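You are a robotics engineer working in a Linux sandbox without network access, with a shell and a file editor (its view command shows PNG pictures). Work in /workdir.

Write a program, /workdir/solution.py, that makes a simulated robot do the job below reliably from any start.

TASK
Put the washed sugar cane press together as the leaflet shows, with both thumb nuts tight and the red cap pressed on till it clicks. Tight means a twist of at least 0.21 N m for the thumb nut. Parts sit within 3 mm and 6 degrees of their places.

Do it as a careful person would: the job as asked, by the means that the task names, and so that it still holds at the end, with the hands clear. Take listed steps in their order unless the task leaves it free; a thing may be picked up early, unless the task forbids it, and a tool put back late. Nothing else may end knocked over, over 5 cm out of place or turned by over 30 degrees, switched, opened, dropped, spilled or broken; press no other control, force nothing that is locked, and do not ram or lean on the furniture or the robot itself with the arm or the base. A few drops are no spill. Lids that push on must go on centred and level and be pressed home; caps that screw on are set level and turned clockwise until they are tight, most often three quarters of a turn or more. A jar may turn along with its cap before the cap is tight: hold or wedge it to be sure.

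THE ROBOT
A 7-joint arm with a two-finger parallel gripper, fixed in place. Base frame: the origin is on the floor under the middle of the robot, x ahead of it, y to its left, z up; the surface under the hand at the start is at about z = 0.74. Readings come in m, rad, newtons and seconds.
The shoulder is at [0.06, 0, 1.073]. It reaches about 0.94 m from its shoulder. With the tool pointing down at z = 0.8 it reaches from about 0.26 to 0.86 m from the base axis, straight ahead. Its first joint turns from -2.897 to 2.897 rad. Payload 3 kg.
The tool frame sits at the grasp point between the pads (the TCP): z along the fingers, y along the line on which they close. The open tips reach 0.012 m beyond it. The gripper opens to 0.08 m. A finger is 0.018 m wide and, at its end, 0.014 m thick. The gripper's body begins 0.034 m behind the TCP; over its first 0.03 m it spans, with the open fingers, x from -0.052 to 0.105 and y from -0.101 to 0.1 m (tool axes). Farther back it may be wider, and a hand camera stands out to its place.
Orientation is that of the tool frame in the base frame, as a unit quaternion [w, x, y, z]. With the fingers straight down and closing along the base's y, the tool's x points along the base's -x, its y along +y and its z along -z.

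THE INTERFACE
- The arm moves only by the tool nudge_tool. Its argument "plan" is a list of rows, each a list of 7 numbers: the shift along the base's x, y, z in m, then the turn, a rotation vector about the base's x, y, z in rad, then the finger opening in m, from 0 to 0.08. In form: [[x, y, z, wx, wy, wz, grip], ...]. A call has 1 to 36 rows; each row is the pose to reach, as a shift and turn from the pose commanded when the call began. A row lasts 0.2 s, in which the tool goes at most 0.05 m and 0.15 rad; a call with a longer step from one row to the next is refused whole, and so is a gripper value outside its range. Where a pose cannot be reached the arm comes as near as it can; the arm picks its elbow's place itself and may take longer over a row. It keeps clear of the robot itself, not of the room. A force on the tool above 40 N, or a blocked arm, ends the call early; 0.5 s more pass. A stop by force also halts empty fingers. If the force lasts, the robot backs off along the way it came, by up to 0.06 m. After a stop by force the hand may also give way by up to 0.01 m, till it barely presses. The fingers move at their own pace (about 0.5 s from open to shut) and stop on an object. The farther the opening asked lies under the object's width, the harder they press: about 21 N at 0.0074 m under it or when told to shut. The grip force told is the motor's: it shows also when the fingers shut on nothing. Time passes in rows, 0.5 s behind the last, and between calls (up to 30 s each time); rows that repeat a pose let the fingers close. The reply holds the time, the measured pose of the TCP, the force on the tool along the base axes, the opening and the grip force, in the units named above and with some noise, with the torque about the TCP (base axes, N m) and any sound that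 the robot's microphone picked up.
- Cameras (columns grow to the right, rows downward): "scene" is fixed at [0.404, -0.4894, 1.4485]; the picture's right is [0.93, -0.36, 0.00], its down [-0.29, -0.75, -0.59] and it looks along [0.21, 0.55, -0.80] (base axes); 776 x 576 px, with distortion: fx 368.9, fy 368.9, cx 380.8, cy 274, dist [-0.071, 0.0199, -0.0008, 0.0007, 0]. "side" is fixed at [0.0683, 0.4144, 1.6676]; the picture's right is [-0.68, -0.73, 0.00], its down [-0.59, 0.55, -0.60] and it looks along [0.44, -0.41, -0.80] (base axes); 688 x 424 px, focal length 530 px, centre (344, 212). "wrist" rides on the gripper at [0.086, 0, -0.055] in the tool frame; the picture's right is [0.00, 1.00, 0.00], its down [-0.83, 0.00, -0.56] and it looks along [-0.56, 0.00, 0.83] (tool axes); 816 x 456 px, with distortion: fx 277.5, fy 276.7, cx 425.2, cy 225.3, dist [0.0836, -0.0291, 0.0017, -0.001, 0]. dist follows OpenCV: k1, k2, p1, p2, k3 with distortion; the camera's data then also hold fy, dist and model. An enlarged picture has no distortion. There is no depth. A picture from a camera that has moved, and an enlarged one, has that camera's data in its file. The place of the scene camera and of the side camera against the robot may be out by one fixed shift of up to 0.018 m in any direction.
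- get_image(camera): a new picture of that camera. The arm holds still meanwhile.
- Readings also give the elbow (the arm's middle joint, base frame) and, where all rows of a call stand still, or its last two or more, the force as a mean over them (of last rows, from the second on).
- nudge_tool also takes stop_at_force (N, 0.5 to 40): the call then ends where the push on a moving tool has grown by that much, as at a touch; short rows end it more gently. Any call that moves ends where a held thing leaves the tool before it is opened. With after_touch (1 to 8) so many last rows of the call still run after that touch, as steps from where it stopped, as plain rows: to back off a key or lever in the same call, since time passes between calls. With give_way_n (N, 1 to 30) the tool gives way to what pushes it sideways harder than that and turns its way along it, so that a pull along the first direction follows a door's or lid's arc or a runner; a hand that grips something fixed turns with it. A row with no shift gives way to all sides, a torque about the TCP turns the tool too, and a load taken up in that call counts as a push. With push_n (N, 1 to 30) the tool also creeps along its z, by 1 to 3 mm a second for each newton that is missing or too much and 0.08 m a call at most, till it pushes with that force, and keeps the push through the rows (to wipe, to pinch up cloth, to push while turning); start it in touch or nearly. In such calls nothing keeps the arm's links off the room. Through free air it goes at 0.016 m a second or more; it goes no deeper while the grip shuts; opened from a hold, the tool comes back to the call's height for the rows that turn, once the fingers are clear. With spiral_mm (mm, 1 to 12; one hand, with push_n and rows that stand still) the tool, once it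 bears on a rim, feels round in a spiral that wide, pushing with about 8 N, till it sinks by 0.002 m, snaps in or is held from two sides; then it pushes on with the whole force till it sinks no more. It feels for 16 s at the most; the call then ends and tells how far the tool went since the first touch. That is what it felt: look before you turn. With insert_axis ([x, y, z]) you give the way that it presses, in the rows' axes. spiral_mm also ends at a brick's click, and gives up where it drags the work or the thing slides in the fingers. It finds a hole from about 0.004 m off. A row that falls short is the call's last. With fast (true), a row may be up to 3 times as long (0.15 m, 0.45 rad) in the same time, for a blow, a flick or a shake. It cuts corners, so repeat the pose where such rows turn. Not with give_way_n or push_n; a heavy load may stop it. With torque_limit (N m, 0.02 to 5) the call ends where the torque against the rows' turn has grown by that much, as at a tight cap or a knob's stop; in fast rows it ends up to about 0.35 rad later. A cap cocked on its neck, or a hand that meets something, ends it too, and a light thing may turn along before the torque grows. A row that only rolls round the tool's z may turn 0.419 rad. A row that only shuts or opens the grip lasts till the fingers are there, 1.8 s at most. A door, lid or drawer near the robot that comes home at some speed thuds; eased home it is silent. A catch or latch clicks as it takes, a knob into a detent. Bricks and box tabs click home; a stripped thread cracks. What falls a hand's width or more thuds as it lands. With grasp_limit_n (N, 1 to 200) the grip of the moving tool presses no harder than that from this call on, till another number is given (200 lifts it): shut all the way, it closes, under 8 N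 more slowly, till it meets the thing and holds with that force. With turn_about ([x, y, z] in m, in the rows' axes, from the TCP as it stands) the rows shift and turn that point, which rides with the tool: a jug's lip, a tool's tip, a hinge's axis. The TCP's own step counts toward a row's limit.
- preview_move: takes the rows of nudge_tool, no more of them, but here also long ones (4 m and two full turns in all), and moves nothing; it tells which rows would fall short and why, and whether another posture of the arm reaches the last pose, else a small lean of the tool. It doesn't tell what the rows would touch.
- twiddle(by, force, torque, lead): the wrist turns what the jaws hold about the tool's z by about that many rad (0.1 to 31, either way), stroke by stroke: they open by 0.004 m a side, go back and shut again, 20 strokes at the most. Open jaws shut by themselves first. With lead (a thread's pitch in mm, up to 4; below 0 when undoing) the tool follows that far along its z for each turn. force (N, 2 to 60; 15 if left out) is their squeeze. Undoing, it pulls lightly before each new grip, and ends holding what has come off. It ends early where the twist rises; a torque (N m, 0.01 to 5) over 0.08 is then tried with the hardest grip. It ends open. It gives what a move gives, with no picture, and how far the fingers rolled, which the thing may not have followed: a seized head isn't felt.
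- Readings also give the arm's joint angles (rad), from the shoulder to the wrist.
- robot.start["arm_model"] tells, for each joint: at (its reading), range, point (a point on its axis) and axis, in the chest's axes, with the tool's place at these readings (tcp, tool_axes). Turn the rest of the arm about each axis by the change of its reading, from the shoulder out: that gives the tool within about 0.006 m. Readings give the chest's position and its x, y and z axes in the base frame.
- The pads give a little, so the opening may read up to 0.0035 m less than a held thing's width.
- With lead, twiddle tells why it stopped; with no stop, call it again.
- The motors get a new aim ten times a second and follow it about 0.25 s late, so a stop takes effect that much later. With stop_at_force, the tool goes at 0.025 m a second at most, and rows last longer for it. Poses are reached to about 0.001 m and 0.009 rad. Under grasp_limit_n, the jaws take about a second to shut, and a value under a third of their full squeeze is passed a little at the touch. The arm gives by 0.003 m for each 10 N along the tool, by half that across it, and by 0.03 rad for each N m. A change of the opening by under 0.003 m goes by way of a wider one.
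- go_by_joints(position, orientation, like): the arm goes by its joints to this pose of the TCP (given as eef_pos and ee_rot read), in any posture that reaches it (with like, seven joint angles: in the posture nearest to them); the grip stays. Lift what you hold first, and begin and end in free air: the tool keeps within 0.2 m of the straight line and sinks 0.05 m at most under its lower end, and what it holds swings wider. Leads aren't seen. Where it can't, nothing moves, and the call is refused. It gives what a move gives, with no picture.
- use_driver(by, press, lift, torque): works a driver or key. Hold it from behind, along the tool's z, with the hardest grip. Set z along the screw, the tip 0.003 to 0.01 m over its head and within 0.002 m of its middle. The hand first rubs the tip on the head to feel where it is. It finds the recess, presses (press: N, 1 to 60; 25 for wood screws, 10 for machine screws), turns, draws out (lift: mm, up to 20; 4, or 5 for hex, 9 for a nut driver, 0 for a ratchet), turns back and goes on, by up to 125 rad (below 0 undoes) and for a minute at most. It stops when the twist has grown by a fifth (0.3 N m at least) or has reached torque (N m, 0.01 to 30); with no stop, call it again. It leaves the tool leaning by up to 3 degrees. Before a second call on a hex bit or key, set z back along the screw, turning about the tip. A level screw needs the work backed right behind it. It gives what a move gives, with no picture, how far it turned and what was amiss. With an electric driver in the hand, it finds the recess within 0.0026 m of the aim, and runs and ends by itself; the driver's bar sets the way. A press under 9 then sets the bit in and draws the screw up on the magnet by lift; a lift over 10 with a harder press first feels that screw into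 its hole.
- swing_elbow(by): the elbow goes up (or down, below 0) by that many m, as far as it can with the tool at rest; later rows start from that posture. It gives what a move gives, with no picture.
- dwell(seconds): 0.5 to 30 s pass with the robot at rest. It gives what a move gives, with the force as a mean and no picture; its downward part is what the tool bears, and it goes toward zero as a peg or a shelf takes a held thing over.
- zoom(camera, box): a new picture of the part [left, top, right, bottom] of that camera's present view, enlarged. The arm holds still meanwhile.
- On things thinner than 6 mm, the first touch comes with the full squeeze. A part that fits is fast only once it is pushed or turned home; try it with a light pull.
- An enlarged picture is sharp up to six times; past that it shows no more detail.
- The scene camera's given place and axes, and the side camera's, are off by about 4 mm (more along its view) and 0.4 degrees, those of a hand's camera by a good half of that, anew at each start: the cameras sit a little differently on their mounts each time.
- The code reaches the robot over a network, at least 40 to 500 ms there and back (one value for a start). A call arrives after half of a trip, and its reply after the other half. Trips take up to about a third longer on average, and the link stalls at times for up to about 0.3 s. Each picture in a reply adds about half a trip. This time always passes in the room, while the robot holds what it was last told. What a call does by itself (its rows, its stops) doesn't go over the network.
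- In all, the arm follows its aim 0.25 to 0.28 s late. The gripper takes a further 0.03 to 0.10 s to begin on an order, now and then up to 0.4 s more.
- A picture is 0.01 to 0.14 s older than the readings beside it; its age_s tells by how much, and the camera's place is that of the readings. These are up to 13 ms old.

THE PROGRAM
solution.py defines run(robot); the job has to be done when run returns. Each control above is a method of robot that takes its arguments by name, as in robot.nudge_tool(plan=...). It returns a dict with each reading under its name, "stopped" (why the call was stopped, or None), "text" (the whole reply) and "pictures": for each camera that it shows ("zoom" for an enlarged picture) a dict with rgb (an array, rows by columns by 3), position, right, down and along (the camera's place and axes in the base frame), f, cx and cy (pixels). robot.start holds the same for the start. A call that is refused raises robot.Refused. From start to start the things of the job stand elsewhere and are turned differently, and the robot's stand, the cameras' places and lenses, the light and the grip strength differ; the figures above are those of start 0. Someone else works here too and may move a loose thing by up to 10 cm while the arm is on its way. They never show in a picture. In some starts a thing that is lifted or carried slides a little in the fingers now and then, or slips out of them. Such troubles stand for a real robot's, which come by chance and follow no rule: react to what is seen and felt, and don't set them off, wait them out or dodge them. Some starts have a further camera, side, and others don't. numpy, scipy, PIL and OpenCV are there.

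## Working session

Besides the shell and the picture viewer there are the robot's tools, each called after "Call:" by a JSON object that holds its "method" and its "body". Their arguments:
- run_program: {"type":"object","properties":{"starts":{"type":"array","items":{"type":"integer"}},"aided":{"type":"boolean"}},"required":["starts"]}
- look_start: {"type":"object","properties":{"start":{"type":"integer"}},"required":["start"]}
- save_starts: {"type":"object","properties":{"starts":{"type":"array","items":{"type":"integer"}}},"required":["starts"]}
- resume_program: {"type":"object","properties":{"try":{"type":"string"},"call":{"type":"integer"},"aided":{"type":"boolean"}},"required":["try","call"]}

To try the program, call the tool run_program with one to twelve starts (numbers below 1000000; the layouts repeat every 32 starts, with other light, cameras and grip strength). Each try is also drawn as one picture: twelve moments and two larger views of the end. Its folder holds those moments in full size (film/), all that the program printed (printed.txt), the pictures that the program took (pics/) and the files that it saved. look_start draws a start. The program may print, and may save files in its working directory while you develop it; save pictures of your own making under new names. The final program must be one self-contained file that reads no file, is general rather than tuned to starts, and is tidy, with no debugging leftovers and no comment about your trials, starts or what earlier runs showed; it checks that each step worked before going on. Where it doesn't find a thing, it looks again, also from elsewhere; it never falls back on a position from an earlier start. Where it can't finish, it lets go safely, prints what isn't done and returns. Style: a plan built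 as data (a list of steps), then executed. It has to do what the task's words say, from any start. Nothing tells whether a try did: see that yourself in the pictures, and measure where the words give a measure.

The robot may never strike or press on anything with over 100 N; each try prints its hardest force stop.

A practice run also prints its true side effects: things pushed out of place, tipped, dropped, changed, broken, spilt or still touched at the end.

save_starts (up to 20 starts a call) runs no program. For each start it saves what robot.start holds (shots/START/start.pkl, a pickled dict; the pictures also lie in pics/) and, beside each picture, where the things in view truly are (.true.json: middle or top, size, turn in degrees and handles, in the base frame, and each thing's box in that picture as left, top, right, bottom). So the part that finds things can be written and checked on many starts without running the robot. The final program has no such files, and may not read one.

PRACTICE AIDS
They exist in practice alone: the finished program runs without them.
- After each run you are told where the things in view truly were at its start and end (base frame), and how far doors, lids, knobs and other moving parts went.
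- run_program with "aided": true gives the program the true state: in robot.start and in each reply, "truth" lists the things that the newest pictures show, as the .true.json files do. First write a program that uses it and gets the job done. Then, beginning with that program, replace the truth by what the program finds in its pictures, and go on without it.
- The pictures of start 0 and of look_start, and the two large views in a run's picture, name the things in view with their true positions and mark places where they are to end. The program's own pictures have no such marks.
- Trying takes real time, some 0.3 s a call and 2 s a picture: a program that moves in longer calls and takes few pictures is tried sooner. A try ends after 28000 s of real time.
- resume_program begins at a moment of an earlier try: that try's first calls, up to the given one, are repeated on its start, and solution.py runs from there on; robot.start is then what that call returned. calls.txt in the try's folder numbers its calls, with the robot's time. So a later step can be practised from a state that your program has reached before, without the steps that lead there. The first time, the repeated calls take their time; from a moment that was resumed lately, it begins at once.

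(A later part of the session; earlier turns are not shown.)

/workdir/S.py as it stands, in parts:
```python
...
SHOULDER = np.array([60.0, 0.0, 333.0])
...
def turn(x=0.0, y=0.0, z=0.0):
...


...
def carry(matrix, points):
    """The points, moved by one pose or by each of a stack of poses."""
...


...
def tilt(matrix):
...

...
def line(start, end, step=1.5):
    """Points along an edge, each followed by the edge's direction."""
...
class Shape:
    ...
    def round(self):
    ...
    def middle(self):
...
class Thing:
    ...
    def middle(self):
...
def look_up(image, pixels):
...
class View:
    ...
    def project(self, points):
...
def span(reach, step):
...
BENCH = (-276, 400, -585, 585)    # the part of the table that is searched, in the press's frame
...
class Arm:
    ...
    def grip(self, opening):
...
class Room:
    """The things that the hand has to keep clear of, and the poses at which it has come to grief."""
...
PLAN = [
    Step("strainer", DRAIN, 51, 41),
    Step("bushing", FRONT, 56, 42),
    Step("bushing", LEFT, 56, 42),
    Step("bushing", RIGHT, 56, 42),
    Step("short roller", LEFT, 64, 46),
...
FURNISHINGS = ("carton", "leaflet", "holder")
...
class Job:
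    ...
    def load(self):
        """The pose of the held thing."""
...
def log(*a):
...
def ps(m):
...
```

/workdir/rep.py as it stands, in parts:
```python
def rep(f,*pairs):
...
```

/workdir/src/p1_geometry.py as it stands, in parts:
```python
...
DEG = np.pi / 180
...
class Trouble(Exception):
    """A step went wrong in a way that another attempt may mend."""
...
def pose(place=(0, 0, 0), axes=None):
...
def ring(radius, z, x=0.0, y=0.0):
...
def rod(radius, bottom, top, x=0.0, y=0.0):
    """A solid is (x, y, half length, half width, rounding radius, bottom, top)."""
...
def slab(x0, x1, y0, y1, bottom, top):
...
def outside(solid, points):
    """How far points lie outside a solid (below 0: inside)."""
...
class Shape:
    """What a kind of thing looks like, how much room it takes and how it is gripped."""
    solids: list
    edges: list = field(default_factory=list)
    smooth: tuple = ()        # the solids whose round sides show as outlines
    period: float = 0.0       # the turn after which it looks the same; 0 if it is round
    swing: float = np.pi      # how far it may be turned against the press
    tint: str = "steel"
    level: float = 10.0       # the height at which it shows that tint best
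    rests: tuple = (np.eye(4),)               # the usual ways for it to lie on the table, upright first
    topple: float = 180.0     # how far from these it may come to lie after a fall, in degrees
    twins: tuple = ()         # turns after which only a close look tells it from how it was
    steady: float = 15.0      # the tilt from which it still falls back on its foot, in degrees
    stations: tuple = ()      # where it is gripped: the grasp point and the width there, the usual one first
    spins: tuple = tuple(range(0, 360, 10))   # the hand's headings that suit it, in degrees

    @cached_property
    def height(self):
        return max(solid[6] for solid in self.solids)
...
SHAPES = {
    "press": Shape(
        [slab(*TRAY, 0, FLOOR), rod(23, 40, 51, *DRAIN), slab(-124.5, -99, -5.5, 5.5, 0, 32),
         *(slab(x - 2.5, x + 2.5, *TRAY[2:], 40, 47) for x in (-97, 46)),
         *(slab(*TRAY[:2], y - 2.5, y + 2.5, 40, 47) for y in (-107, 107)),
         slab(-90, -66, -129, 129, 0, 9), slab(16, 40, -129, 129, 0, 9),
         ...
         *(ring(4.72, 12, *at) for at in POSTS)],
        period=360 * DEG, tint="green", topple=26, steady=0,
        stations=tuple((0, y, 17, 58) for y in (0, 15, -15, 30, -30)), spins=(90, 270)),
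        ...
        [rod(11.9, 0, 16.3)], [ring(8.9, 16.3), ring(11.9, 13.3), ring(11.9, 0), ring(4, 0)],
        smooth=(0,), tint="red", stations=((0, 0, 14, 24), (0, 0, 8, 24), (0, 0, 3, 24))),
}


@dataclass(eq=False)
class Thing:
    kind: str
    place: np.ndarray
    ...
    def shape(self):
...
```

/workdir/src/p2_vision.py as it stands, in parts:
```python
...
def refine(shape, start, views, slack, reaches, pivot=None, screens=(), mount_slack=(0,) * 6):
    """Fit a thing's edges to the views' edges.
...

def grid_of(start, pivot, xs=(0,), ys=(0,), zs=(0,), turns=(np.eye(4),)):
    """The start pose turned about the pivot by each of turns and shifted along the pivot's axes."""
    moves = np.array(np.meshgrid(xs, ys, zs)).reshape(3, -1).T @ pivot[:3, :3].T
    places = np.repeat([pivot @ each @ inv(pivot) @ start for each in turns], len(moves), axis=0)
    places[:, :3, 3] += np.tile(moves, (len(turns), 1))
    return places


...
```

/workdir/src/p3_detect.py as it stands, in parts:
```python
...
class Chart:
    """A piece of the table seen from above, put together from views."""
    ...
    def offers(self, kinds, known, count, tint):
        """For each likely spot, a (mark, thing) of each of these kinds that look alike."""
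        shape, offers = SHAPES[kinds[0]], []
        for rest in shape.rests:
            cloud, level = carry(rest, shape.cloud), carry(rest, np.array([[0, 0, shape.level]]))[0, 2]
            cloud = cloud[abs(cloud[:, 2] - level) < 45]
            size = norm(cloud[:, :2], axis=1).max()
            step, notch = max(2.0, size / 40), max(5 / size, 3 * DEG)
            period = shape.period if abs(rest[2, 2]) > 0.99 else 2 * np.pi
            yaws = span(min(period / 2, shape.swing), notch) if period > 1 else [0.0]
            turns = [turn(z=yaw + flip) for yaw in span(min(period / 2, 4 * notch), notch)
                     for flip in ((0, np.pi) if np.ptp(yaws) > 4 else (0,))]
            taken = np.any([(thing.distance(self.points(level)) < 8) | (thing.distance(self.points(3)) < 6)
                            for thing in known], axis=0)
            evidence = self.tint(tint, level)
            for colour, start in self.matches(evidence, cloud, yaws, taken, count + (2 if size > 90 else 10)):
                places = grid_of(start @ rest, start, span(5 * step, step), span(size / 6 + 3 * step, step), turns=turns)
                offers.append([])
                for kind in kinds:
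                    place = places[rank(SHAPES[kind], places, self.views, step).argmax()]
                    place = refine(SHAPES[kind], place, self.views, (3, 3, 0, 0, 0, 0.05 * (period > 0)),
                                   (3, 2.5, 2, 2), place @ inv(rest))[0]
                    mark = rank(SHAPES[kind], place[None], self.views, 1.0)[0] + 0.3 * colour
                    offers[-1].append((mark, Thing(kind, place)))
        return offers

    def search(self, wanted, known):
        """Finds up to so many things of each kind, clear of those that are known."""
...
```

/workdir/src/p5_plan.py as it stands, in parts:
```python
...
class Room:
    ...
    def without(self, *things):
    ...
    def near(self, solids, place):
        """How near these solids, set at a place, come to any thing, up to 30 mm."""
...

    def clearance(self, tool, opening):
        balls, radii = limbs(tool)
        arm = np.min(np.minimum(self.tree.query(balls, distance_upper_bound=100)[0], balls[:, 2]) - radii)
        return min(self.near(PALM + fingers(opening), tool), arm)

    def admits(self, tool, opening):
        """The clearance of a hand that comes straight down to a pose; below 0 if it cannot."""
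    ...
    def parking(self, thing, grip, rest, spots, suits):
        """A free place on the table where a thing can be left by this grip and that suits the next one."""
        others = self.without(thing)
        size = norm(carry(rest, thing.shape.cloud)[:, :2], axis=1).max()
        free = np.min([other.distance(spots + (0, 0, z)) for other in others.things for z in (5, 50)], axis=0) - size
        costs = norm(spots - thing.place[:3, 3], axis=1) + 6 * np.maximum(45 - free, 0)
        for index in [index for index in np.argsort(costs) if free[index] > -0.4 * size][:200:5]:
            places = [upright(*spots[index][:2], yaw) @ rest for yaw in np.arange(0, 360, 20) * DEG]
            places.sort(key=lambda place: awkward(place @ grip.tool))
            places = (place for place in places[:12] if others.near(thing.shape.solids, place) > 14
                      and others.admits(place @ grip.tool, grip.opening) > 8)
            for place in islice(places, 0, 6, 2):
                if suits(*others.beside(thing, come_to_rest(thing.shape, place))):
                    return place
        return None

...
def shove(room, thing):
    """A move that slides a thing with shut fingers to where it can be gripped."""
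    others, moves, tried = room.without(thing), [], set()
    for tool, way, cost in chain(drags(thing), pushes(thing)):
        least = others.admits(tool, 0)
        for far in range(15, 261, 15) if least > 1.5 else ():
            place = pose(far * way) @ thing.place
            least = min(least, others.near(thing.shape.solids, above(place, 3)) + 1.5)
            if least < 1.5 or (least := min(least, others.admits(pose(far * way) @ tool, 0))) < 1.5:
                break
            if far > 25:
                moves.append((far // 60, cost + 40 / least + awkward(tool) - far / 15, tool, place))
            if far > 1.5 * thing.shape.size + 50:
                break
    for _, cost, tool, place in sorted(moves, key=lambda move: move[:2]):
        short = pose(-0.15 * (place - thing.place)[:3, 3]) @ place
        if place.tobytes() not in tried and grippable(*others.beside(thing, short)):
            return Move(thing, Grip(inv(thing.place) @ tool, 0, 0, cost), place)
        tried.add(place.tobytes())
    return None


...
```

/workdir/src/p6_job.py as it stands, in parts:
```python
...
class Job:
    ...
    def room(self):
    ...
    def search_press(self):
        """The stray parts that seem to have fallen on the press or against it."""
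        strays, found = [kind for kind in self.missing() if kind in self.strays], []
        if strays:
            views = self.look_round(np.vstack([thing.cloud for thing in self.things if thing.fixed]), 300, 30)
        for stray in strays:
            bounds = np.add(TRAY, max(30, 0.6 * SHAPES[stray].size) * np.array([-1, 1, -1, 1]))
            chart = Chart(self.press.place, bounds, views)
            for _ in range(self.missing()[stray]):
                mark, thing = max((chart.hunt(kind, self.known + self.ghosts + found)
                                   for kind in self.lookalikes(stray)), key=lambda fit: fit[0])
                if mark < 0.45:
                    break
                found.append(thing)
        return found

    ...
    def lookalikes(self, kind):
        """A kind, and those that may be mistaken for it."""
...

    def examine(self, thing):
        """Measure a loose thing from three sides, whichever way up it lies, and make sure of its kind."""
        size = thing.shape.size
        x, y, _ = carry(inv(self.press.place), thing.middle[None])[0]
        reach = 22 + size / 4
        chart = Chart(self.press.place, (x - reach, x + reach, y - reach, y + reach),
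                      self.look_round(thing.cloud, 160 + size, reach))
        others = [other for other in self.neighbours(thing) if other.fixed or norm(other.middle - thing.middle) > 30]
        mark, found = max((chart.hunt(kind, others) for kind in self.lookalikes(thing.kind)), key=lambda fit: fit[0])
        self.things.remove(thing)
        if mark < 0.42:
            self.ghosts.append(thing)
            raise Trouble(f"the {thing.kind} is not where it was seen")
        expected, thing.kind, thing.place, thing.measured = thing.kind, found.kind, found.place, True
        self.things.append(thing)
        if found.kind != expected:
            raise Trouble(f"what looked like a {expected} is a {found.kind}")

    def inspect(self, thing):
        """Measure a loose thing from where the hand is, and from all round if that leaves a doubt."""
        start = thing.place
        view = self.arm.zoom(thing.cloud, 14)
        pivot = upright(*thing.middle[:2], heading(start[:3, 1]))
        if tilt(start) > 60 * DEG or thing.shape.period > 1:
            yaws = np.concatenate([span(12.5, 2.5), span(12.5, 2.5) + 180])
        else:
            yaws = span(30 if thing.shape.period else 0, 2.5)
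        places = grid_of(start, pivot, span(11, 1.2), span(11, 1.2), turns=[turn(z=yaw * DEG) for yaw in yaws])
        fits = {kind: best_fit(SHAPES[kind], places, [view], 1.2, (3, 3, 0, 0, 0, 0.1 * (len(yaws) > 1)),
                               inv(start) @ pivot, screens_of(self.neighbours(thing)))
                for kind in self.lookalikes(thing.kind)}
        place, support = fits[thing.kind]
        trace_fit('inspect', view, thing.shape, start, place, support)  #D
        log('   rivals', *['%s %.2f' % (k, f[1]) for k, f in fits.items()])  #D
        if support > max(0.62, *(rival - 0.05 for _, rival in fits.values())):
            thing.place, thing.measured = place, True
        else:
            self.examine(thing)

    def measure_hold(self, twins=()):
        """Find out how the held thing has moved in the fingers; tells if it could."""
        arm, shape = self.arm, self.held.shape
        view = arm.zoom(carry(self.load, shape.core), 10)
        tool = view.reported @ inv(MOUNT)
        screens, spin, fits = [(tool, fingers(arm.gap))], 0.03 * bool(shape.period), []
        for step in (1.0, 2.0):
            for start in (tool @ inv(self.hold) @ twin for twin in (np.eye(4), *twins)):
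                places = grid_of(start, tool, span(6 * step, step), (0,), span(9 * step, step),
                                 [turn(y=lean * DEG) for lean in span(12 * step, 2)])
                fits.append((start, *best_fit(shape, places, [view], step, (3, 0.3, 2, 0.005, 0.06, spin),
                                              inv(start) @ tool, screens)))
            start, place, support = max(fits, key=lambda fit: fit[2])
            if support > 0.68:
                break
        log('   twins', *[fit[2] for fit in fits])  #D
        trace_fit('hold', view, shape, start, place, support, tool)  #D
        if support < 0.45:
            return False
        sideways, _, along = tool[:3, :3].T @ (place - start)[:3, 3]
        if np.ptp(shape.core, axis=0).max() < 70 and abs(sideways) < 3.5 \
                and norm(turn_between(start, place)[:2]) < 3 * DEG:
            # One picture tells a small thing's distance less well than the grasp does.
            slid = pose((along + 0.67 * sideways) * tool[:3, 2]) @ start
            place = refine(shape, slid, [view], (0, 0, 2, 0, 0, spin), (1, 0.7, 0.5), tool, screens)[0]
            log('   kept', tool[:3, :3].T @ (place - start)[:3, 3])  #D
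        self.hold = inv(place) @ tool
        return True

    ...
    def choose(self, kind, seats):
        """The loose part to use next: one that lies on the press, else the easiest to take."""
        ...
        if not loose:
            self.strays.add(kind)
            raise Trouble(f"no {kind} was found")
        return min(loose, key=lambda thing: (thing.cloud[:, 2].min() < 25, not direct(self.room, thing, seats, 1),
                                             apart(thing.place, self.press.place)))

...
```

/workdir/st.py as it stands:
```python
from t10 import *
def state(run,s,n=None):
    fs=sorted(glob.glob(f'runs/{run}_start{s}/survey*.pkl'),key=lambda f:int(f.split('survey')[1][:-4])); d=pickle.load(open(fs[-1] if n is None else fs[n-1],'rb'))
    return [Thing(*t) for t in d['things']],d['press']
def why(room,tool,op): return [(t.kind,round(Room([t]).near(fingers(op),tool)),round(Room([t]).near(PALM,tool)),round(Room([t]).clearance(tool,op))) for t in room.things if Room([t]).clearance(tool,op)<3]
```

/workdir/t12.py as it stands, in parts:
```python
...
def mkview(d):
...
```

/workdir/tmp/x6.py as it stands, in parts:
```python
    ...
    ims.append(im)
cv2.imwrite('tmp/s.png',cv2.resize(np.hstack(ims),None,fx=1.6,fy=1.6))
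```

```bash
cd /workdir && grep -h "hunt[0-9]* plate" runs/01[5-9]_*/log.txt runs/02*/log.txt | awk '{print $3}' | sort | tr '\n' ' '; echo; for k in plate crank gear; do echo hold $k; python3 - <<E
import glob,re
v=[]
for f in glob.glob('runs/01[89]_*/log.txt')+glob.glob('runs/02[12]_*/log.txt'):
    k=None
    for l in open(f):
        if l.startswith(' grip '): k=l.split()[1]
        m=re.match(r'  fit\d+ hold ([\d.]+)',l)
        if m and k=='$k': v.append(float(m.group(1)))
print(sorted(v)[:14],len(v))
E
done
cat > tmp/edge.py <<'E'
import sys; sys.path.insert(0,'.')
from st import *
from t12 import mkview
ims=[]
for r in sys.argv[1:]:
    d=pickle.load(open(f'runs/{r}/survey1.pkl','rb')); views=[mkview(v) for v in d['views']]
    x,y=np.meshgrid(np.arange(-420,520,4.),np.arange(-800,800,4.)); P=carry(d['press'],np.dstack([x,y,0*x]))
    tot=np.zeros(x.shape+(3,)); w=np.zeros(x.shape)+1e-6
    for v in views:
        px=v.project(P); s=(400/norm(P-v.eye,axis=2))**6*look_up(v.clear,px); tot+=s[...,None]*look_up(v.rgb,px); w+=s
    im=(tot/w[...,None]).astype(np.uint8)[...,::-1].copy()
    for X in (-276,-210): cv2.line(im,(int((X+420)/4),0),(int((X+420)/4),400),(0,0,255),1)
    for Y in (-585,585): cv2.line(im,(0,int((Y+800)/4)),(235,int((Y+800)/4)),(0,0,255),1)
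    cv2.putText(im,r[4:],(2,12),0,0.4,(255,0,255)); ims.append(im)
n=len(ims)//2
cv2.imwrite('tmp/s.png',np.vstack([np.hstack(ims[:n]),np.hstack(ims[n:2*n])]))
E
python3 build.py lib; python3 tmp/edge.py $(ls runs | grep "^02[12]_start" | head -14)
```

```text
0.10 0.11 0.12 0.12 0.13 0.13 0.19 0.26 0.50 0.82 0.85 0.86 0.92 0.92 0.92 0.92 0.93 0.93 
hold plate
[0.51, 0.56, 0.58, 0.78, 0.81, 0.82, 0.84, 0.85, 0.88, 0.89, 0.9, 0.92, 0.94, 0.94] 48
hold crank
[0.75, 0.75, 0.77, 0.77, 0.79, 0.79, 0.8, 0.8, 0.8, 0.82, 0.84, 0.85, 0.85, 0.88] 40
hold gear
[0.71, 0.72, 0.73, 0.74, 0.74, 0.75, 0.76, 0.8, 0.81, 0.83, 0.83, 0.83, 0.83, 0.83] 129
```

View /workdir/tmp/s.png

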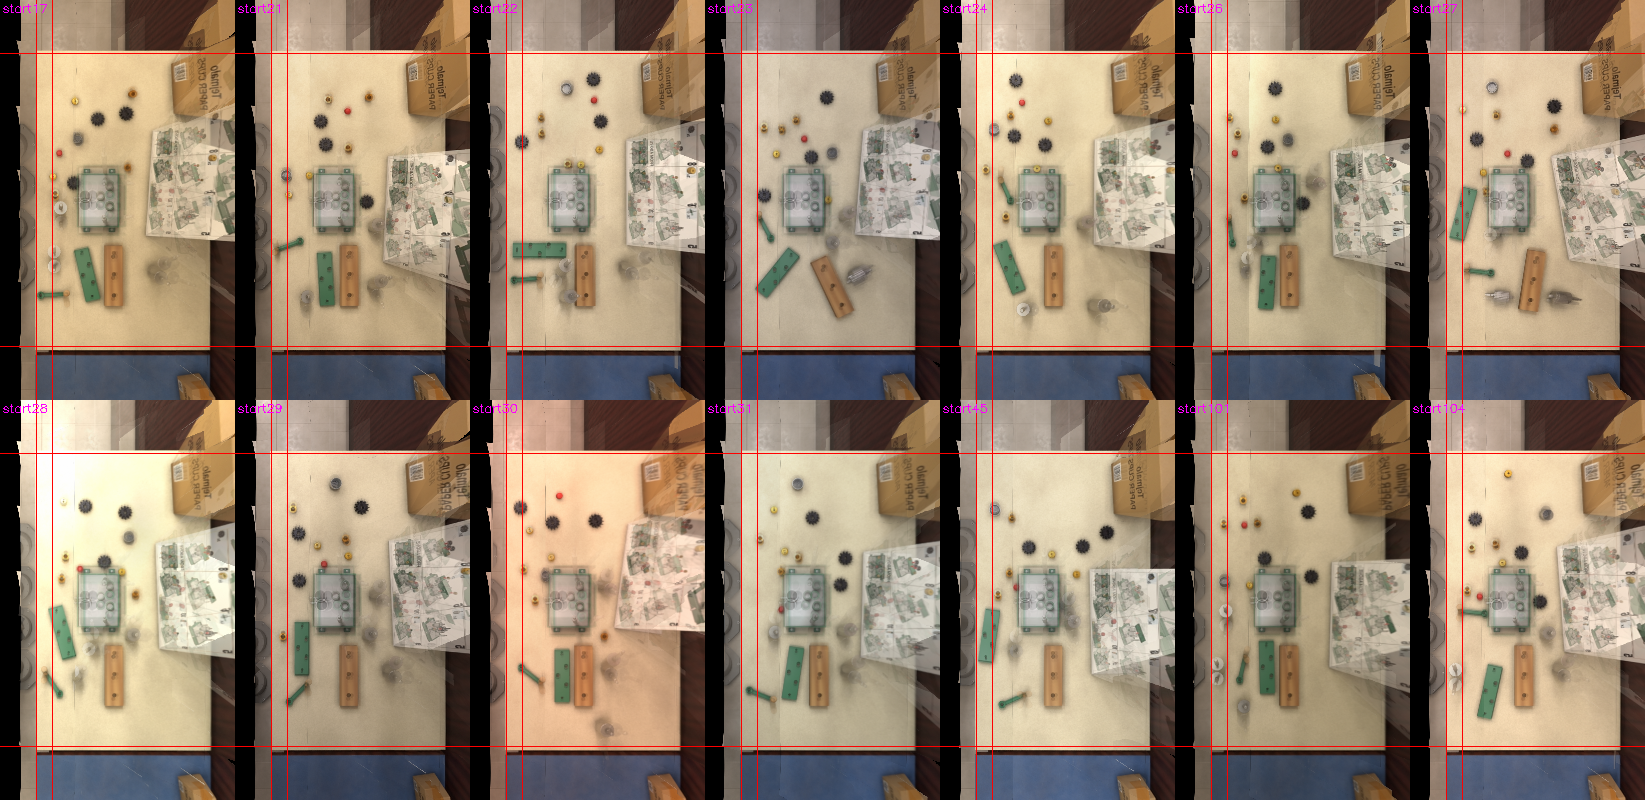

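```bash
cd /workdir && cp -r src src_bak_s9 && cat rep.py && python3 - <<'E'
from rep import rep
rep('src/p1_geometry.py',
'''    level: float = 10.0       # the height at which it shows that tint best
''','''    level: float = 10.0       # the height at which it shows that tint best
    least: float = 0.43       # the share of its edges that a close look has to bear out
''',
'''period=360 * DEG, tint="green", topple=26, steady=0,''','''period=360 * DEG, tint="green", least=0.6, topple=26, steady=0,''',
'''        smooth=(0,), tint="red", stations=((0, 0, 14, 24), (0, 0, 8, 24), (0, 0, 3, 24))),
}
''','''        smooth=(0,), tint="red", stations=((0, 0, 14, 24), (0, 0, 8, 24), (0, 0, 3, 24))),
}
TIPS = {
    "short roller": Shape([rod(5.9, 100, 107)], [ring(5.3, 106.6)]),
    "long roller": Shape([rod(5.9, 104, 115), rod(4, 115, 125)], [ring(3.5, 124.6), ring(5.3, 114.6)], smooth=(0, 1)),
}
''')
rep('src/p2_vision.py',
'''def grid_of(start''','''def true_kind(kind, place, views):
    """The kind of a fitted thing. The rollers differ in their tips alone."""
    def support(other):
        return refine(TIPS[other], place, views, (0.7, 0.7, 0.7, 0, 0, 0), (1, 0.7, 0.5, 0.4))[1] + 0.1 * (other == kind)
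    return max(TIPS, key=support) if kind in TIPS else kind


def grid_of(start''')
rep('src/p6_job.py',
'''                if mark < 0.45:
                    break
                found.append(thing)''','''                if mark < SHAPES[stray].least:
                    break
                thing.kind = true_kind(thing.kind, thing.place, views)
                found.append(thing)''',
'''        if mark < 0.42:
            self.ghosts.append(thing)
            raise Trouble(f"the {thing.kind} is not where it was seen")
        expected, thing.kind, thing.place, thing.measured = thing.kind, found.kind, found.place, True
        self.things.append(thing)
        if found.kind != expected:
            raise Trouble(f"what looked like a {expected} is a {found.kind}")
''','''        if mark < thing.shape.least:
            self.ghosts.append(thing)
            raise Trouble(f"the {thing.kind} is not where it was seen")
        expected, thing.place, thing.measured = thing.kind, found.place, True
        thing.kind = true_kind(found.kind, found.place, chart.views)
        self.things.append(thing)
        if thing.kind != expected:
            raise Trouble(f"what looked like a {expected} is a {thing.kind}")
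''',
'''        if support > max(0.62, *(rival - 0.05 for _, rival in fits.values())):
''','''        if support > max(0.62, *(rival - 0.05 for _, rival in fits.values())) \\
                and true_kind(thing.kind, place, [view]) == thing.kind:
''',
'''        if support < 0.45:
            return False''','''        if support < shape.least:
            return False''',
'''            self.strays.add(kind)
            raise Trouble(f"no {kind} was found")''','''            self.strays.add(kind)
            self.ghosts = []
            raise Trouble(f"no {kind} was found")''')
rep('src/p5_plan.py',
'''    def clearance(self, tool, opening):''','''    def inset(self, shape, place):
        """How far a thing at that place keeps from the table's edges."""
        press = next(thing for thing in self.things if thing.kind == "press")
        return -outside(slab(*BENCH, -999, 999), carry(inv(press.place) @ place, shape.cloud)).max()

    def clearance(self, tool, opening):''',
'''            places = (place for place in places[:12] if others.near(thing.shape.solids, place) > 14
                      and others.admits(place @ grip.tool, grip.opening) > 8)''','''            places = (place for place in places[:12] if others.inset(thing.shape, place) > 35
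                      and others.near(thing.shape.solids, place) > 14
                      and others.admits(place @ grip.tool, grip.opening) > 8)''',
'''    others, moves, tried = room.without(thing), [], set()
''','''    others, moves, tried = room.without(thing), [], set()
    inset = min(room.inset(thing.shape, thing.place) - 5, 35)
''',
'''            if least < 1.5 or (least := min(least, others.admits(pose(far * way) @ tool, 0))) < 1.5:
                break''','''            if least < 1.5 or room.inset(thing.shape, place) < inset \\
                    or (least := min(least, others.admits(pose(far * way) @ tool, 0))) < 1.5:
                break''')
E
python3 build.py lib; cat t20.py; cat t17.py; grep -n "TROUBLE\|DROP" runs/022_start101/log.txt runs/022_start107/log.txt | cut -c1-150 | head -12
```

```text
def rep(f,*pairs):
    s=open(f).read()
    for a,b in zip(pairs[::2],pairs[1::2]):
        assert a in s,(f,a); s=s.replace(a,b)
    open(f,'w').write(s)
# whole-job planner on surveyed layouts: python3 t20.py run starts
from st import *
for s in sys.argv[2:]:
    th,press=state(sys.argv[1],s,1); sim([t for t in th if t.kind!='press'],press,s)
# fallen-part solvability: python3 t17.py where kinds n0 n1     (where: tray|table)
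from t15 import *
RESTS={'bushing':(0,180,90,73),'strainer':(0,180,80),'nut':(180,180,90,0),'cap':(0,180,90),'gear':(0,),'short roller':(90,),'long roller':(90,),'crank':(0,1,2),'plate':(0,)}
def scene(seed,kind,where):
    rng=np.random.default_rng(seed); press,T=TR[list(TR)[seed%12]]
    things=[Thing('press',press,True)]+[Thing(k,p) for k,p in T]
    idx=rng.choice([i for i,s in enumerate(PLAN) if s.kind==kind])
    for step in PLAN[:idx+1]:
        th=min((t for t in things if t.kind==step.kind and not t.fixed),key=lambda t:apart(t.place,press))
        if step is not PLAN[idx]: th.place=seats_of(press,step)[0]; th.fixed=True
    r=RESTS[kind][seed//12%len(RESTS[kind])] if where=='cycle' else rng.choice(RESTS[kind])
    for _ in range(5000):
        rest=th.shape.rests[r] if kind=='crank' else turn(y=r*DEG)
        rest=above(rest,-lowest(th.shape.solids,rest)); m=carry(rest,th.shape.middle[None])[0]; rest=shift(-m[0],-m[1])@rest
        x,y,z=(rng.uniform(-95,44),rng.uniform(-105,105),40.3) if where=='tray' else (rng.uniform(-200,130),rng.uniform(-260,260),0)
        th.place=press@upright(x,y,rng.uniform(0,6.28),z)@rest
        if min(o.distance(th.cloud).min() for o in things if o is not th)>0.05 and 300<norm((th.middle-SHOULDER)[:2])<850: return things,th,press,PLAN[idx],(round(x),round(y),r)
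if __name__=='__main__':
  for kind in sys.argv[2].replace('_',' ').split(','):
    ok=n=0; t0=time.time(); bad=[]
    for seed in range(int(sys.argv[3]),int(sys.argv[4])):
        sc=scene(seed,kind,sys.argv[1])
        if not sc: continue
        things,th,press,step,info=sc; o=[]; g=get(things,th,seats_of(press,step),press,o,True); n+=1; ok+=g is not None
        if g is None or len(sys.argv)>5: bad.append('%d:%s%s'%(seed,str(info).replace(' ','').replace('np.int64',''),''.join(x[0] if x[0].isupper() else 'm' if 'STUCK' not in x else '' for x in o)))
    print(kind,'%d/%d'%(ok,n),'t%.0f'%((time.time()-t0)/max(n,1)),*bad,flush=True)
runs/022_start101/log.txt:2:DROPS {1, 14}
runs/022_start101/log.txt:42:DROP strainer 8 12 [-70.43, 0.1, 75.2]
runs/022_start101/log.txt:43:TROUBLE the strainer slipped out of the fingers
runs/022_start101/log.txt:383:DROP gear 17 27 [18.08, -23.89, 195.4]
runs/022_start101/log.txt:384:TROUBLE the gear slipped out of the fingers
runs/022_start101/log.txt:455:TROUBLE the hand finds no way to grip the gear
runs/022_start101/log.txt:490:TROUBLE the hand finds no way to grip the gear
runs/022_start101/log.txt:530:TROUBLE the hand finds no way to grip the gear
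runs/022_start101/log.txt:561:TROUBLE the hand finds no way to grip the gear
runs/022_start101/log.txt:601:TROUBLE the hand finds no way to grip the gear
runs/022_start101/log.txt:635:TROUBLE the hand finds no way to grip the gear
runs/022_start101/log.txt:673:TROUBLE the hand finds no way to grip the gear
```

```bash
cd /workdir && python3 - <<'E'
from rep import rep
rep('src/p2_vision.py',
'''def true_kind(kind, place, views):
    """The kind of a fitted thing. The rollers differ in their tips alone."""
    def support(other):
        return refine(TIPS[other], place, views, (0.7, 0.7, 0.7, 0, 0, 0), (1, 0.7, 0.5, 0.4))[1] + 0.1 * (other == kind)
    return max(TIPS, key=support) if kind in TIPS else kind


''','')
rep('src/p6_job.py',
'''    def examine(self, thing):''','''    def true_kind(self, kind, place, views):
        """The kind of a fitted thing, with a second look at a roller's tip, where alone the two differ."""
        def support(other):
            return refine(TIPS[other], place, views, (0.7, 0.7, 0.7, 0, 0, 0), (1, 0.7, 0.5, 0.4))[1]
        if kind not in TIPS:
            return kind
        return max(self.lookalikes(kind), key=lambda other: support(other) + 0.1 * (other == kind))

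    def examine(self, thing):''',
'= true_kind(thing.kind, thing.place','= self.true_kind(thing.kind, thing.place',
'= true_kind(found.kind','= self.true_kind(found.kind',
'and true_kind(','and self.true_kind(')
E
python3 build.py lib; cat > tmp/y1.py <<'E'
import sys; sys.path.insert(0,'.')
from st import *
for s,kind in ((101,'gear'),(107,'bushing')):
    th,press=state('022',s); print(s,ps(press))
    for t in th:
        if not t.fixed: print('  ',t.kind,ps(t.place),(inv(press)@t.place)[:3,3].round(), round(norm((t.middle-SHOULDER)[:2])))
E
python3 tmp/y1.py; sed -n 440,455p runs/022_start101/log.txt | grep -v "skew\| nu " | cut -c1-250; grep -n -B3 "TROUBLE" runs/022_start107/log.txt | grep -v "skew\| nu " | head -12 | cut -c1-250; python3 sheet.py tmp/s.png 2 760 runs/022_start101/trouble4_scene.jpg $(ls runs/022_start101/hunt*.jpg | tail -1) runs/022_start107/trouble4_scene.jpg $(ls -t runs/022_start107/hunt*.jpg | head -1)
```

```text
101 (710.6 -69.5 0.0 yaw 0.0 tilt 0.0)
   carton (1040.9 -519.4 0.0 yaw -2.9 tilt 0.0) [ 330. -450.    0.] 1110
   leaflet (929.9 -8.2 -0.0 yaw 5.1 tilt 60.0) [219.  61.  -0.] 948
   holder (740.3 230.3 0.0 yaw 0.0 tilt 0.0) [ 30. 300.   0.] 718
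   crank (546.4 247.9 0.0 yaw -76.9 tilt 0.0) [-164.  317.    0.] 537
   gear (816.7 -423.1 0.0 yaw -13.8 tilt 0.0) [ 106. -354.    0.] 867
   gear (909.0 -155.9 0.0 yaw -6.4 tilt 0.0) [198. -86.   0.] 863
   cap (565.3 -370.6 0.0 yaw 0.0 tilt 0.0) [-145. -301.    0.] 627
107 (410.0 381.1 0.0 yaw 44.9 tilt 0.0)
   nut (450.6 124.1 0.0 yaw 44.9 tilt 0.0) [-153. -211.    0.] 410
   nut (243.4 233.0 0.0 yaw 45.0 tilt 0.0) [-223.   13.    0.] 297
   carton (962.0 296.5 0.0 yaw 42.3 tilt 0.0) [ 331. -450.    0.] 949
   leaflet (494.7 573.4 -0.0 yaw 45.0 tilt 60.0) [196.  76.  -0.] 797
   holder (209.5 628.4 0.0 yaw 43.3 tilt 0.0) [ 33. 317.   0.] 646
   plate (494.2 462.4 0.0 yaw -124.8 tilt 0.0) [117.  -2.   0.] 634
   crank (125.6 475.4 0.0 yaw 106.1 tilt 0.0) [-135.  268.    0.] 523
   gear (506.2 30.8 0.0 yaw 37.2 tilt 0.0) [-179. -316.    0.] 447
   gear (553.9 173.7 0.0 yaw 41.4 tilt 0.0) [ -45. -249.    0.] 524
   gear (733.8 59.4 0.0 yaw 53.9 tilt 0.0) [   2. -457.    0.] 676
   cap (635.5 101.1 0.0 yaw 44.9 tilt 0.0) [ -38. -358.    0.] 584
   bushing (623.7 268.1 0.0 yaw 44.9 tilt 0.0) [  71. -231.    0.] 624
   bushing (326.1 157.5 0.0 yaw 44.9 tilt 0.0) [-217.  -99.    0.] 309
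   short roller (212.9 360.7 0.0 yaw 44.9 tilt 0.0) [-154.  125.    0.] 392
   short roller (330.7 468.7 22.3 yaw 106.1 tilt 90.0) [  6. 118.  22.] 580
   long roller (224.8 731.0 0.0 yaw 44.9 tilt 0.0) [116. 378.   0.] 749
  fit39 check 0.81 d [-0.02, 0.06, 0.15] rot [-0.3, 0.3, -0.6] 
STEP 11 gear (16.3, 36.0) after call 322 real 1295
  fit40 shaft 0.93 d [0.68, 0.35, -0.94] rot [0.0, 0.0, -9.6] 
  hunt5 gear 0.51 (910.6 -156.0 0.1 yaw 53.7 tilt 0.6) gear 0.45 (910.4 -155.9 0.2 yaw 23.7 tilt 0.7)
TROUBLE the hand finds no way to grip the gear
66-DROP bushing 9 14 [-15.87, -0.57, 123.4]
67:TROUBLE the bushing slipped out of the fingers
--
109-  hunt9 bushing 0.46 (451.6 125.8 23.5 yaw 44.8 tilt 173.5) bushing 0.42 (447.6 120.0 22.7 yaw 44.5 tilt 163.3)
110-  hunt10 nut 0.68 (450.3 124.4 -0.1 yaw 44.9 tilt 3.7) nut 0.68 (450.3 124.5 -0.2 yaw 44.9 tilt 4.1)
111:TROUBLE the hand finds no way to grip the bushing
--
159-  hunt19 bushing 0.53 (243.7 231.2 -11.1 yaw 44.9 tilt 4.7) bushing 0.46 (244.5 233.9 24.5 yaw 44.9 tilt 174.7)
160-  hunt20 nut 0.69 (243.1 233.0 -0.5 yaw 45.0 tilt 2.7) nut 0.69 (243.4 232.9 -0.4 yaw 44.9 tilt 1.5)
161:TROUBLE the hand finds no way to grip the bushing
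--
195-  hunt24 bushing 0.80 (326.1 157.8 0.2 yaw 44.9 tilt 0.9) bushing 0.80 (326.1 157.8 0.2 yaw 45.1 tilt 0.9)
```

View /workdir/tmp/s.png

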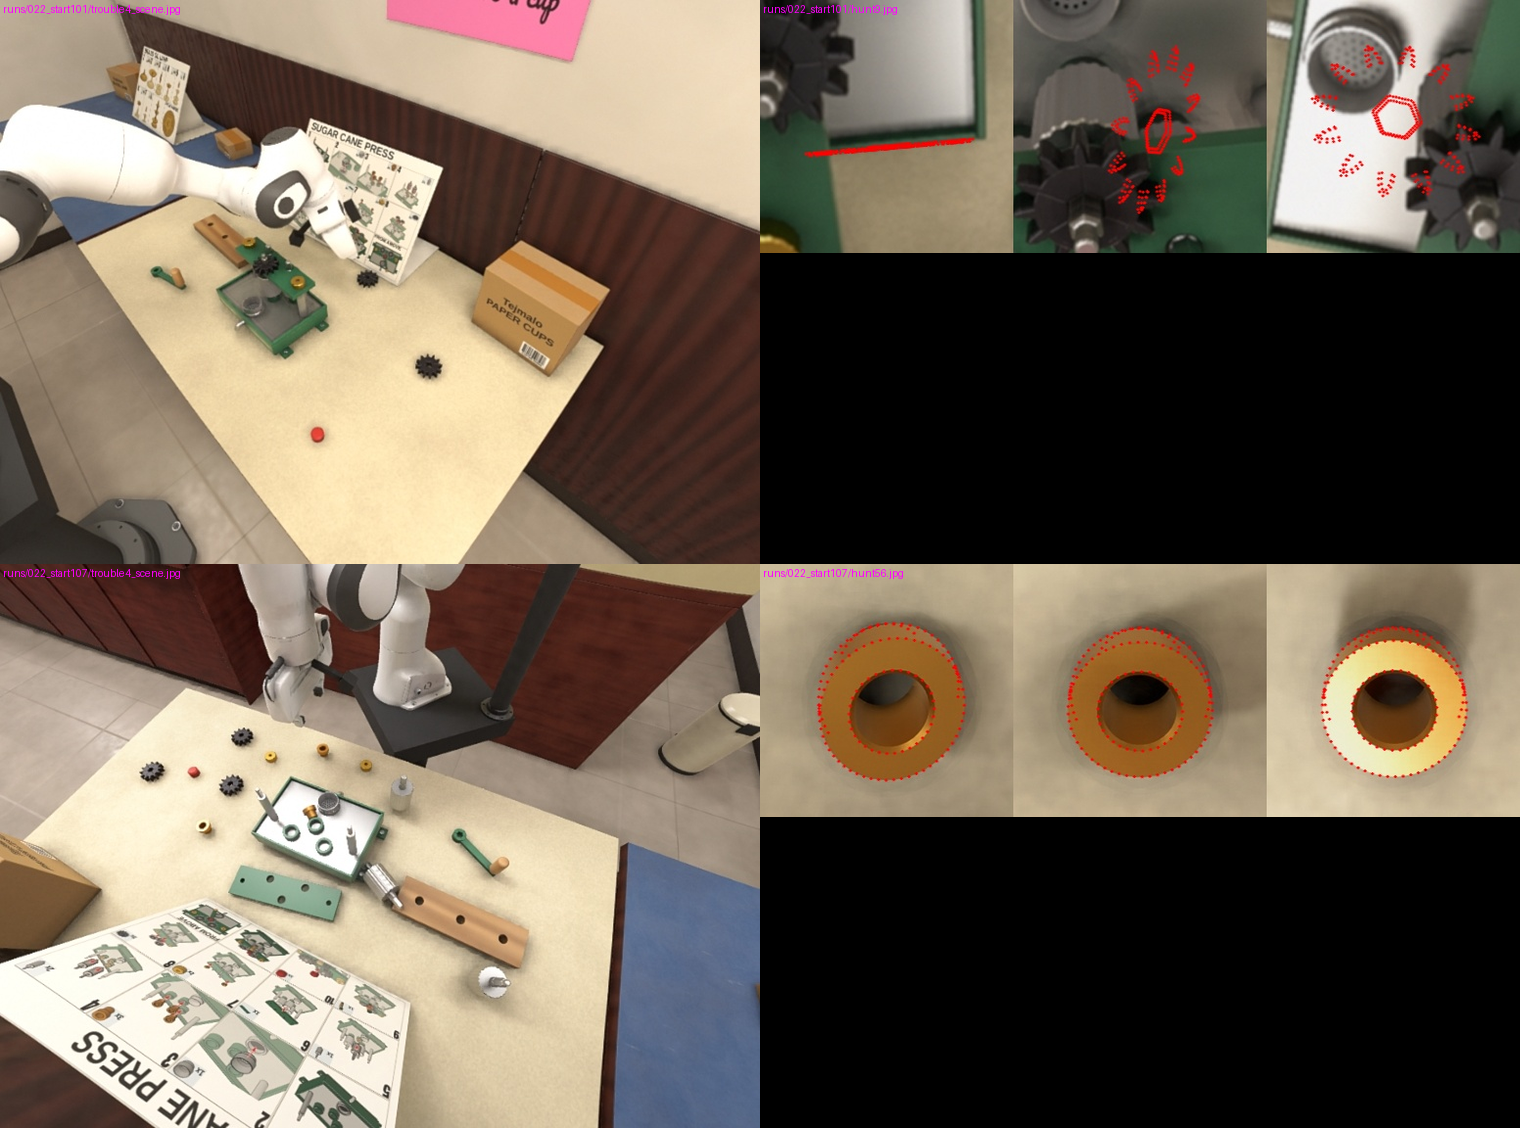

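```bash
cd /workdir && export OMP_NUM_THREADS=1 OPENBLAS_NUM_THREADS=1; for f in runs/01[589]_*/log.txt runs/021_*/log.txt; do grep -B1 "TROUBLE.*slipped" $f | grep -v "^--" | paste - - | sed -E "s/ +#[0-9]+ t[0-9]+ nu ([0-9]+) \(([^r]*) roll.*(row [0-9]+).*TROUBLE the (.*) slipped.*/\1 \3 (\2) \4/" | cut -c1-90 | sed "s|^|$(echo $f | cut -c6-16) |"; done; (timeout 500 python3 t17.py tray bushing,nut,cap 0 24 > tmp/a.txt &  timeout 500 python3 t17.py tray strainer,gear,short_roller 0 16 > tmp/b.txt; wait); cat tmp/a.txt tmp/b.txt; grep "hunt[0-9]* bushing" runs/022_start107/log.txt | head -3 | cut -c1-200
```

```text
015_start15 16 row 13 (617.0 -89.4 169.1) bushing
015_start9/ 15 row 7 (753.9 -150.6 173.2) bushing
018_start65 25 row 14 (245.0 432.4 104.4) plate
018_start68 18 row 16 (550.8 290.8 208.7) gear
018_start68 15 row 7 (477.8 199.9 127.9) gear
018_start70 17 row 10 (567.8 281.6 194.3) plate
018_start70 17 row 16 (628.2 89.3 191.5) gear
018_start72 18 row 9 (563.3 -402.5 92.0) nut
019_start17 12 row 9 (678.5 -117.8 129.8) bushing
019_start17 25 row 7 (493.6 -82.0 79.6) bushing
019_start21 15 row 11 (480.2 288.0 166.7) nut
019_start23 10 row 8 (483.0 442.5 188.3) short roller
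019_start23 27 row 17 (98.0 661.3 63.3) short roller
019_start25 20 row 20 (541.6 371.3 115.1) bushing
019_start27 18 row 12 (466.3 374.3 194.9) bushing
021_start17 20 row 13 (665.7 -212.1 183.1) gear
021_start21 18 row 8 (278.4 517.9 167.0) plate
021_start22 18 row 18 (339.0 523.5 212.6) plate
021_start22 13 row 8 (454.2 431.5 164.9) nut
021_start22 26 row 14 (131.8 544.6 122.8) crank
021_start22 21 row 8 (89.2 547.8 85.7) crank
021_start23 19 row 11 (415.6 327.4 188.3) gear
021_start24 23 row 9 (308.6 578.4 134.8) short roller
021_start24 14 row 12 (306.1 300.4 88.9) crank
021_start24 19 row 15 (587.5 296.8 197.4) cap
021_start27 22 row 9 (98.3 596.5 150.2) long roller
021_start27 13 row 12 (-37.4 624.3 64.4) long roller
021_start27 21 row 9 (137.9 599.4 156.2) long roller
021_start27 17 row 12 (447.3 386.6 198.6) cap
021_start31 16 row 14 (545.6 380.3 179.4) nut
bushing 23/24 t6 5:(17,3,(73))
nut 10/24 t11 0:(25,9,(90)) 4:(-71,78,(0))S 5:(17,3,(0)) 6:(-47,-27,(90)) 8:(-43,-83,(180)) 9:(-51,43,(0))B 13:(24,65,(0))B 14:(-45,43,(0))B 16:(-35,-85,(90)) 18:(-51,50,(180)) 19:(-52,46,(180)) 20:(-31,-79,(180)) 22:(-67,-86,(180))S 23:(-4,74,(90))
strainer 16/16 t4
gear 6/16 t4 1:(-59,53,(0)) 2:(-54,66,(0)) 4:(-46,-58,(0)) 7:(-34,-55,(0)) 8:(-61,-51,(0)) 9:(-50,-65,(0)) 12:(-46,-57,(0)) 13:(-55,66,(0)) 14:(-46,60,(0))B 15:(-41,-56,(0))
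short roller 16/16 t7
  hunt1 bushing 0.59 (397.8 351.8 49.9 yaw 19.2 tilt 75.3) bushing 0.59 (397.8 351.8 49.9 yaw 19.2 tilt 75.3)
  hunt3 bushing 0.18 (404.4 341.4 30.8 yaw 43.0 tilt 13.9) bushing 0.15 (400.3 348.3 30.9 yaw 44.6 tilt 18.1)
  hunt5 bushing 0.77 (326.0 157.7 0.3 yaw 45.1 tilt 1.0) bushing 0.77 (326.1 157.6 0.3 yaw 44.9 tilt 1.0)
```

```bash
cd /workdir && export OMP_NUM_THREADS=1 OPENBLAS_NUM_THREADS=1
python3 build.py lib; timeout 300 python3 tmp/x6.py; cat t23.py | head -30; sed -n 1,40p t15.py
```

```text
3 [('short roller', [286.0, 308.0], False), ('short roller', [368.0, 249.0], False)]
4 [('short roller', [517.0, 299.0], True), ('short roller', [467.0, 350.0], True), ('long roller', [1052.0, 86.0], False)]
5 [('short roller', [517.0, 299.0], True), ('short roller', [467.0, 350.0], True)]
6 [('short roller', [517.0, 299.0], True), ('short roller', [467.0, 350.0], True)]
# re-run saved hunts: python3 t23.py glob...
import sys
from st import *
from t12 import mkview
for f in [f for g in sys.argv[1:] for f in sorted(glob.glob(g))]:
    d=pickle.load(open(f,'rb')); a,b=d['cells']
    if b[0]-a[0]>130 or not d['fits']: continue
    m0,kind,p0=d['fits'][0]
    if kind not in('bushing','nut','cap','strainer'): continue
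    views=[mkview(v) for v in d['views']]; known=[Thing(*t) for t in d['known']]; t0=time.time()
    m,t=Chart(d['frame'],(a[0],b[0]+1,a[1],b[1]+1),views).hunt(kind,known)
    if abs(m-m0)>0.03: print(f[5:],kind,'%.2f tilt %.0f -> %.2f tilt %.0f t%.0f'%(m0,np.degrees(tilt(p0)),m,np.degrees(tilt(t.place)),time.time()-t0),flush=True)
    else: print('.',end='',flush=True)
from t10 import *
import pickle
def truths():
    out={}
    for s in (0,1,2,3,5,7,9,10,11,12,14,15):
        d=load(glob.glob(f'runs/*_start{s}/data.pkl')[0]); out[s]=(d['press'],[(t.kind,t.place) for t in true_things(d['truth'])])
    pickle.dump(out,open('tmp/truths.pkl','wb'))
if not os.path.exists('tmp/truths.pkl'): truths()
TR=pickle.load(open('tmp/truths.pkl','rb'))
def rand(seed,gap=18):
    rng=np.random.default_rng(seed); press,T=TR[list(TR)[seed%12]]
    things=[Thing('press',press,True)]+[Thing(k,p) for k,p in T if k in FURNISHINGS]
    for k,p in sorted(T,key=lambda t:-SHAPES[t[0]].size):
        if k in FURNISHINGS: continue
        while True:
            rest=SHAPES[k].rests[1] if 'roller' in k and rng.random()<0.15 else np.eye(4)
            t=Thing(k,press@upright(rng.uniform(-235,170),rng.uniform(-480,480),rng.uniform(0,6.28))@rest)
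            c=t.cloud; q=carry(inv(press),c)
            if 290<norm((mid(t)-SHOULDER)[:2])<885 and q[:,0].min()>-248 and min(o.distance(c*(1,1,0)+(0,0,4)).min() for o in things)>gap: things.append(t); break
    return things[1:],press
if __name__=='__main__':
    for seed in range(int(sys.argv[1]),int(sys.argv[2])): sim(*rand(seed),seed)
```

View /workdir/tmp/s.png

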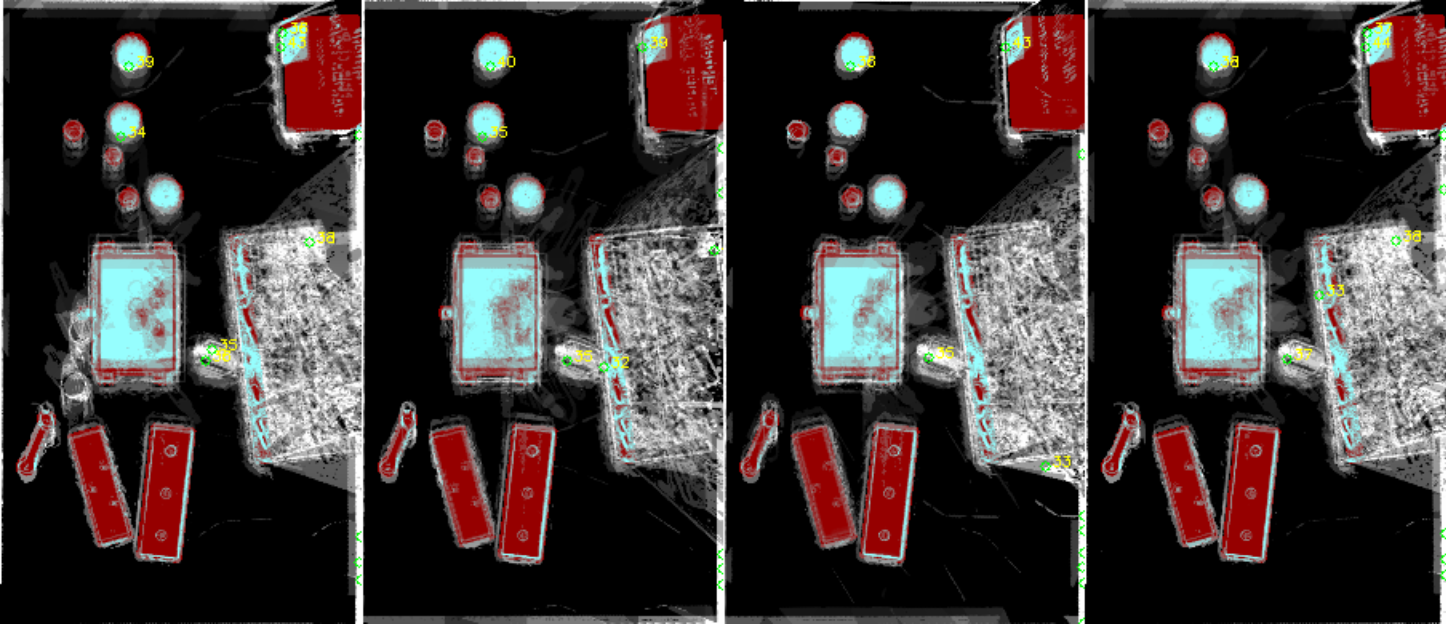

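```bash
cd /workdir && export OMP_NUM_THREADS=1 OPENBLAS_NUM_THREADS=1; python3 - <<'E'
from rep import rep
rep('src/p3_detect.py',
'''            turns = [turn(z=yaw + flip) for yaw in span(min(period / 2, 4 * notch), notch)
                     for flip in ((0, np.pi) if np.ptp(yaws) > 4 else (0,))]
''','''            doubt = np.pi / 2 if shape.round else 4 * notch
            turns = [turn(z=yaw + flip) for yaw in span(min(period / 2, doubt), notch)
                     for flip in ((0, np.pi) if np.ptp(yaws) > 4 else (0,))]
''','count + (2 if size > 90 else 10)','count + (2 if size > 90 else 14)')
E
python3 build.py lib; cat > t24.py <<'E'
# re-run saved surveys and compare: python3 t24.py glob...
import sys
from st import *
from t12 import mkview
ALL=Counter([*FURNISHINGS,*(s.kind for s in PLAN)])
for f in [f for g in sys.argv[1:] for f in sorted(glob.glob(g))]:
    d=pickle.load(open(f,'rb')); views=[mkview(v) for v in d['views']]; t0=time.time()
    old=[Thing(*t) for t in d['things']]; known=[t for t in old if t.fixed]
    new=Chart(d['press'],BENCH,views).search(ALL-Counter(t.kind for t in known),known)
    def lone(a,b): return ['%s %d,%d%s'%(t.kind[:7],*t.middle[:2],'L'*int(tilt(t.place)>1)) for t in a if not t.fixed and not any(o.kind==t.kind and norm(o.middle-t.middle)<8 for o in b)]
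    print(f[5:-4],'t%.0f'%(time.time()-t0),'gone',lone(old,new),'new',lone(new,old),flush=True)
E
(timeout 550 python3 t24.py "runs/022_start106/survey[3-4].pkl" "runs/021_start2[37]/survey1.pkl" > tmp/a.txt & timeout 550 python3 t24.py "runs/022_start106/survey[5-6].pkl" "runs/021_start2[14]/survey1.pkl" > tmp/b.txt; wait); cat tmp/a.txt tmp/b.txt
```

```text
022_start106/survey3 t59 gone ['short r 367,249'] new ['short r 518,470L', 'long ro 368,249']
022_start106/survey4 t46 gone ['long ro 1051,86'] new ['long ro 522,478L']
021_start23/survey1 t73 gone [] new []
021_start27/survey1 t71 gone ['short r 254,847L', 'long ro 85,668L'] new ['short r 91,675L', 'long ro 259,854L']
022_start106/survey5 t44 gone [] new ['long ro 522,478L']
022_start106/survey6 t44 gone [] new ['long ro 522,478L']
021_start21/survey1 t73 gone [] new []
021_start24/survey1 t68 gone [] new []
```

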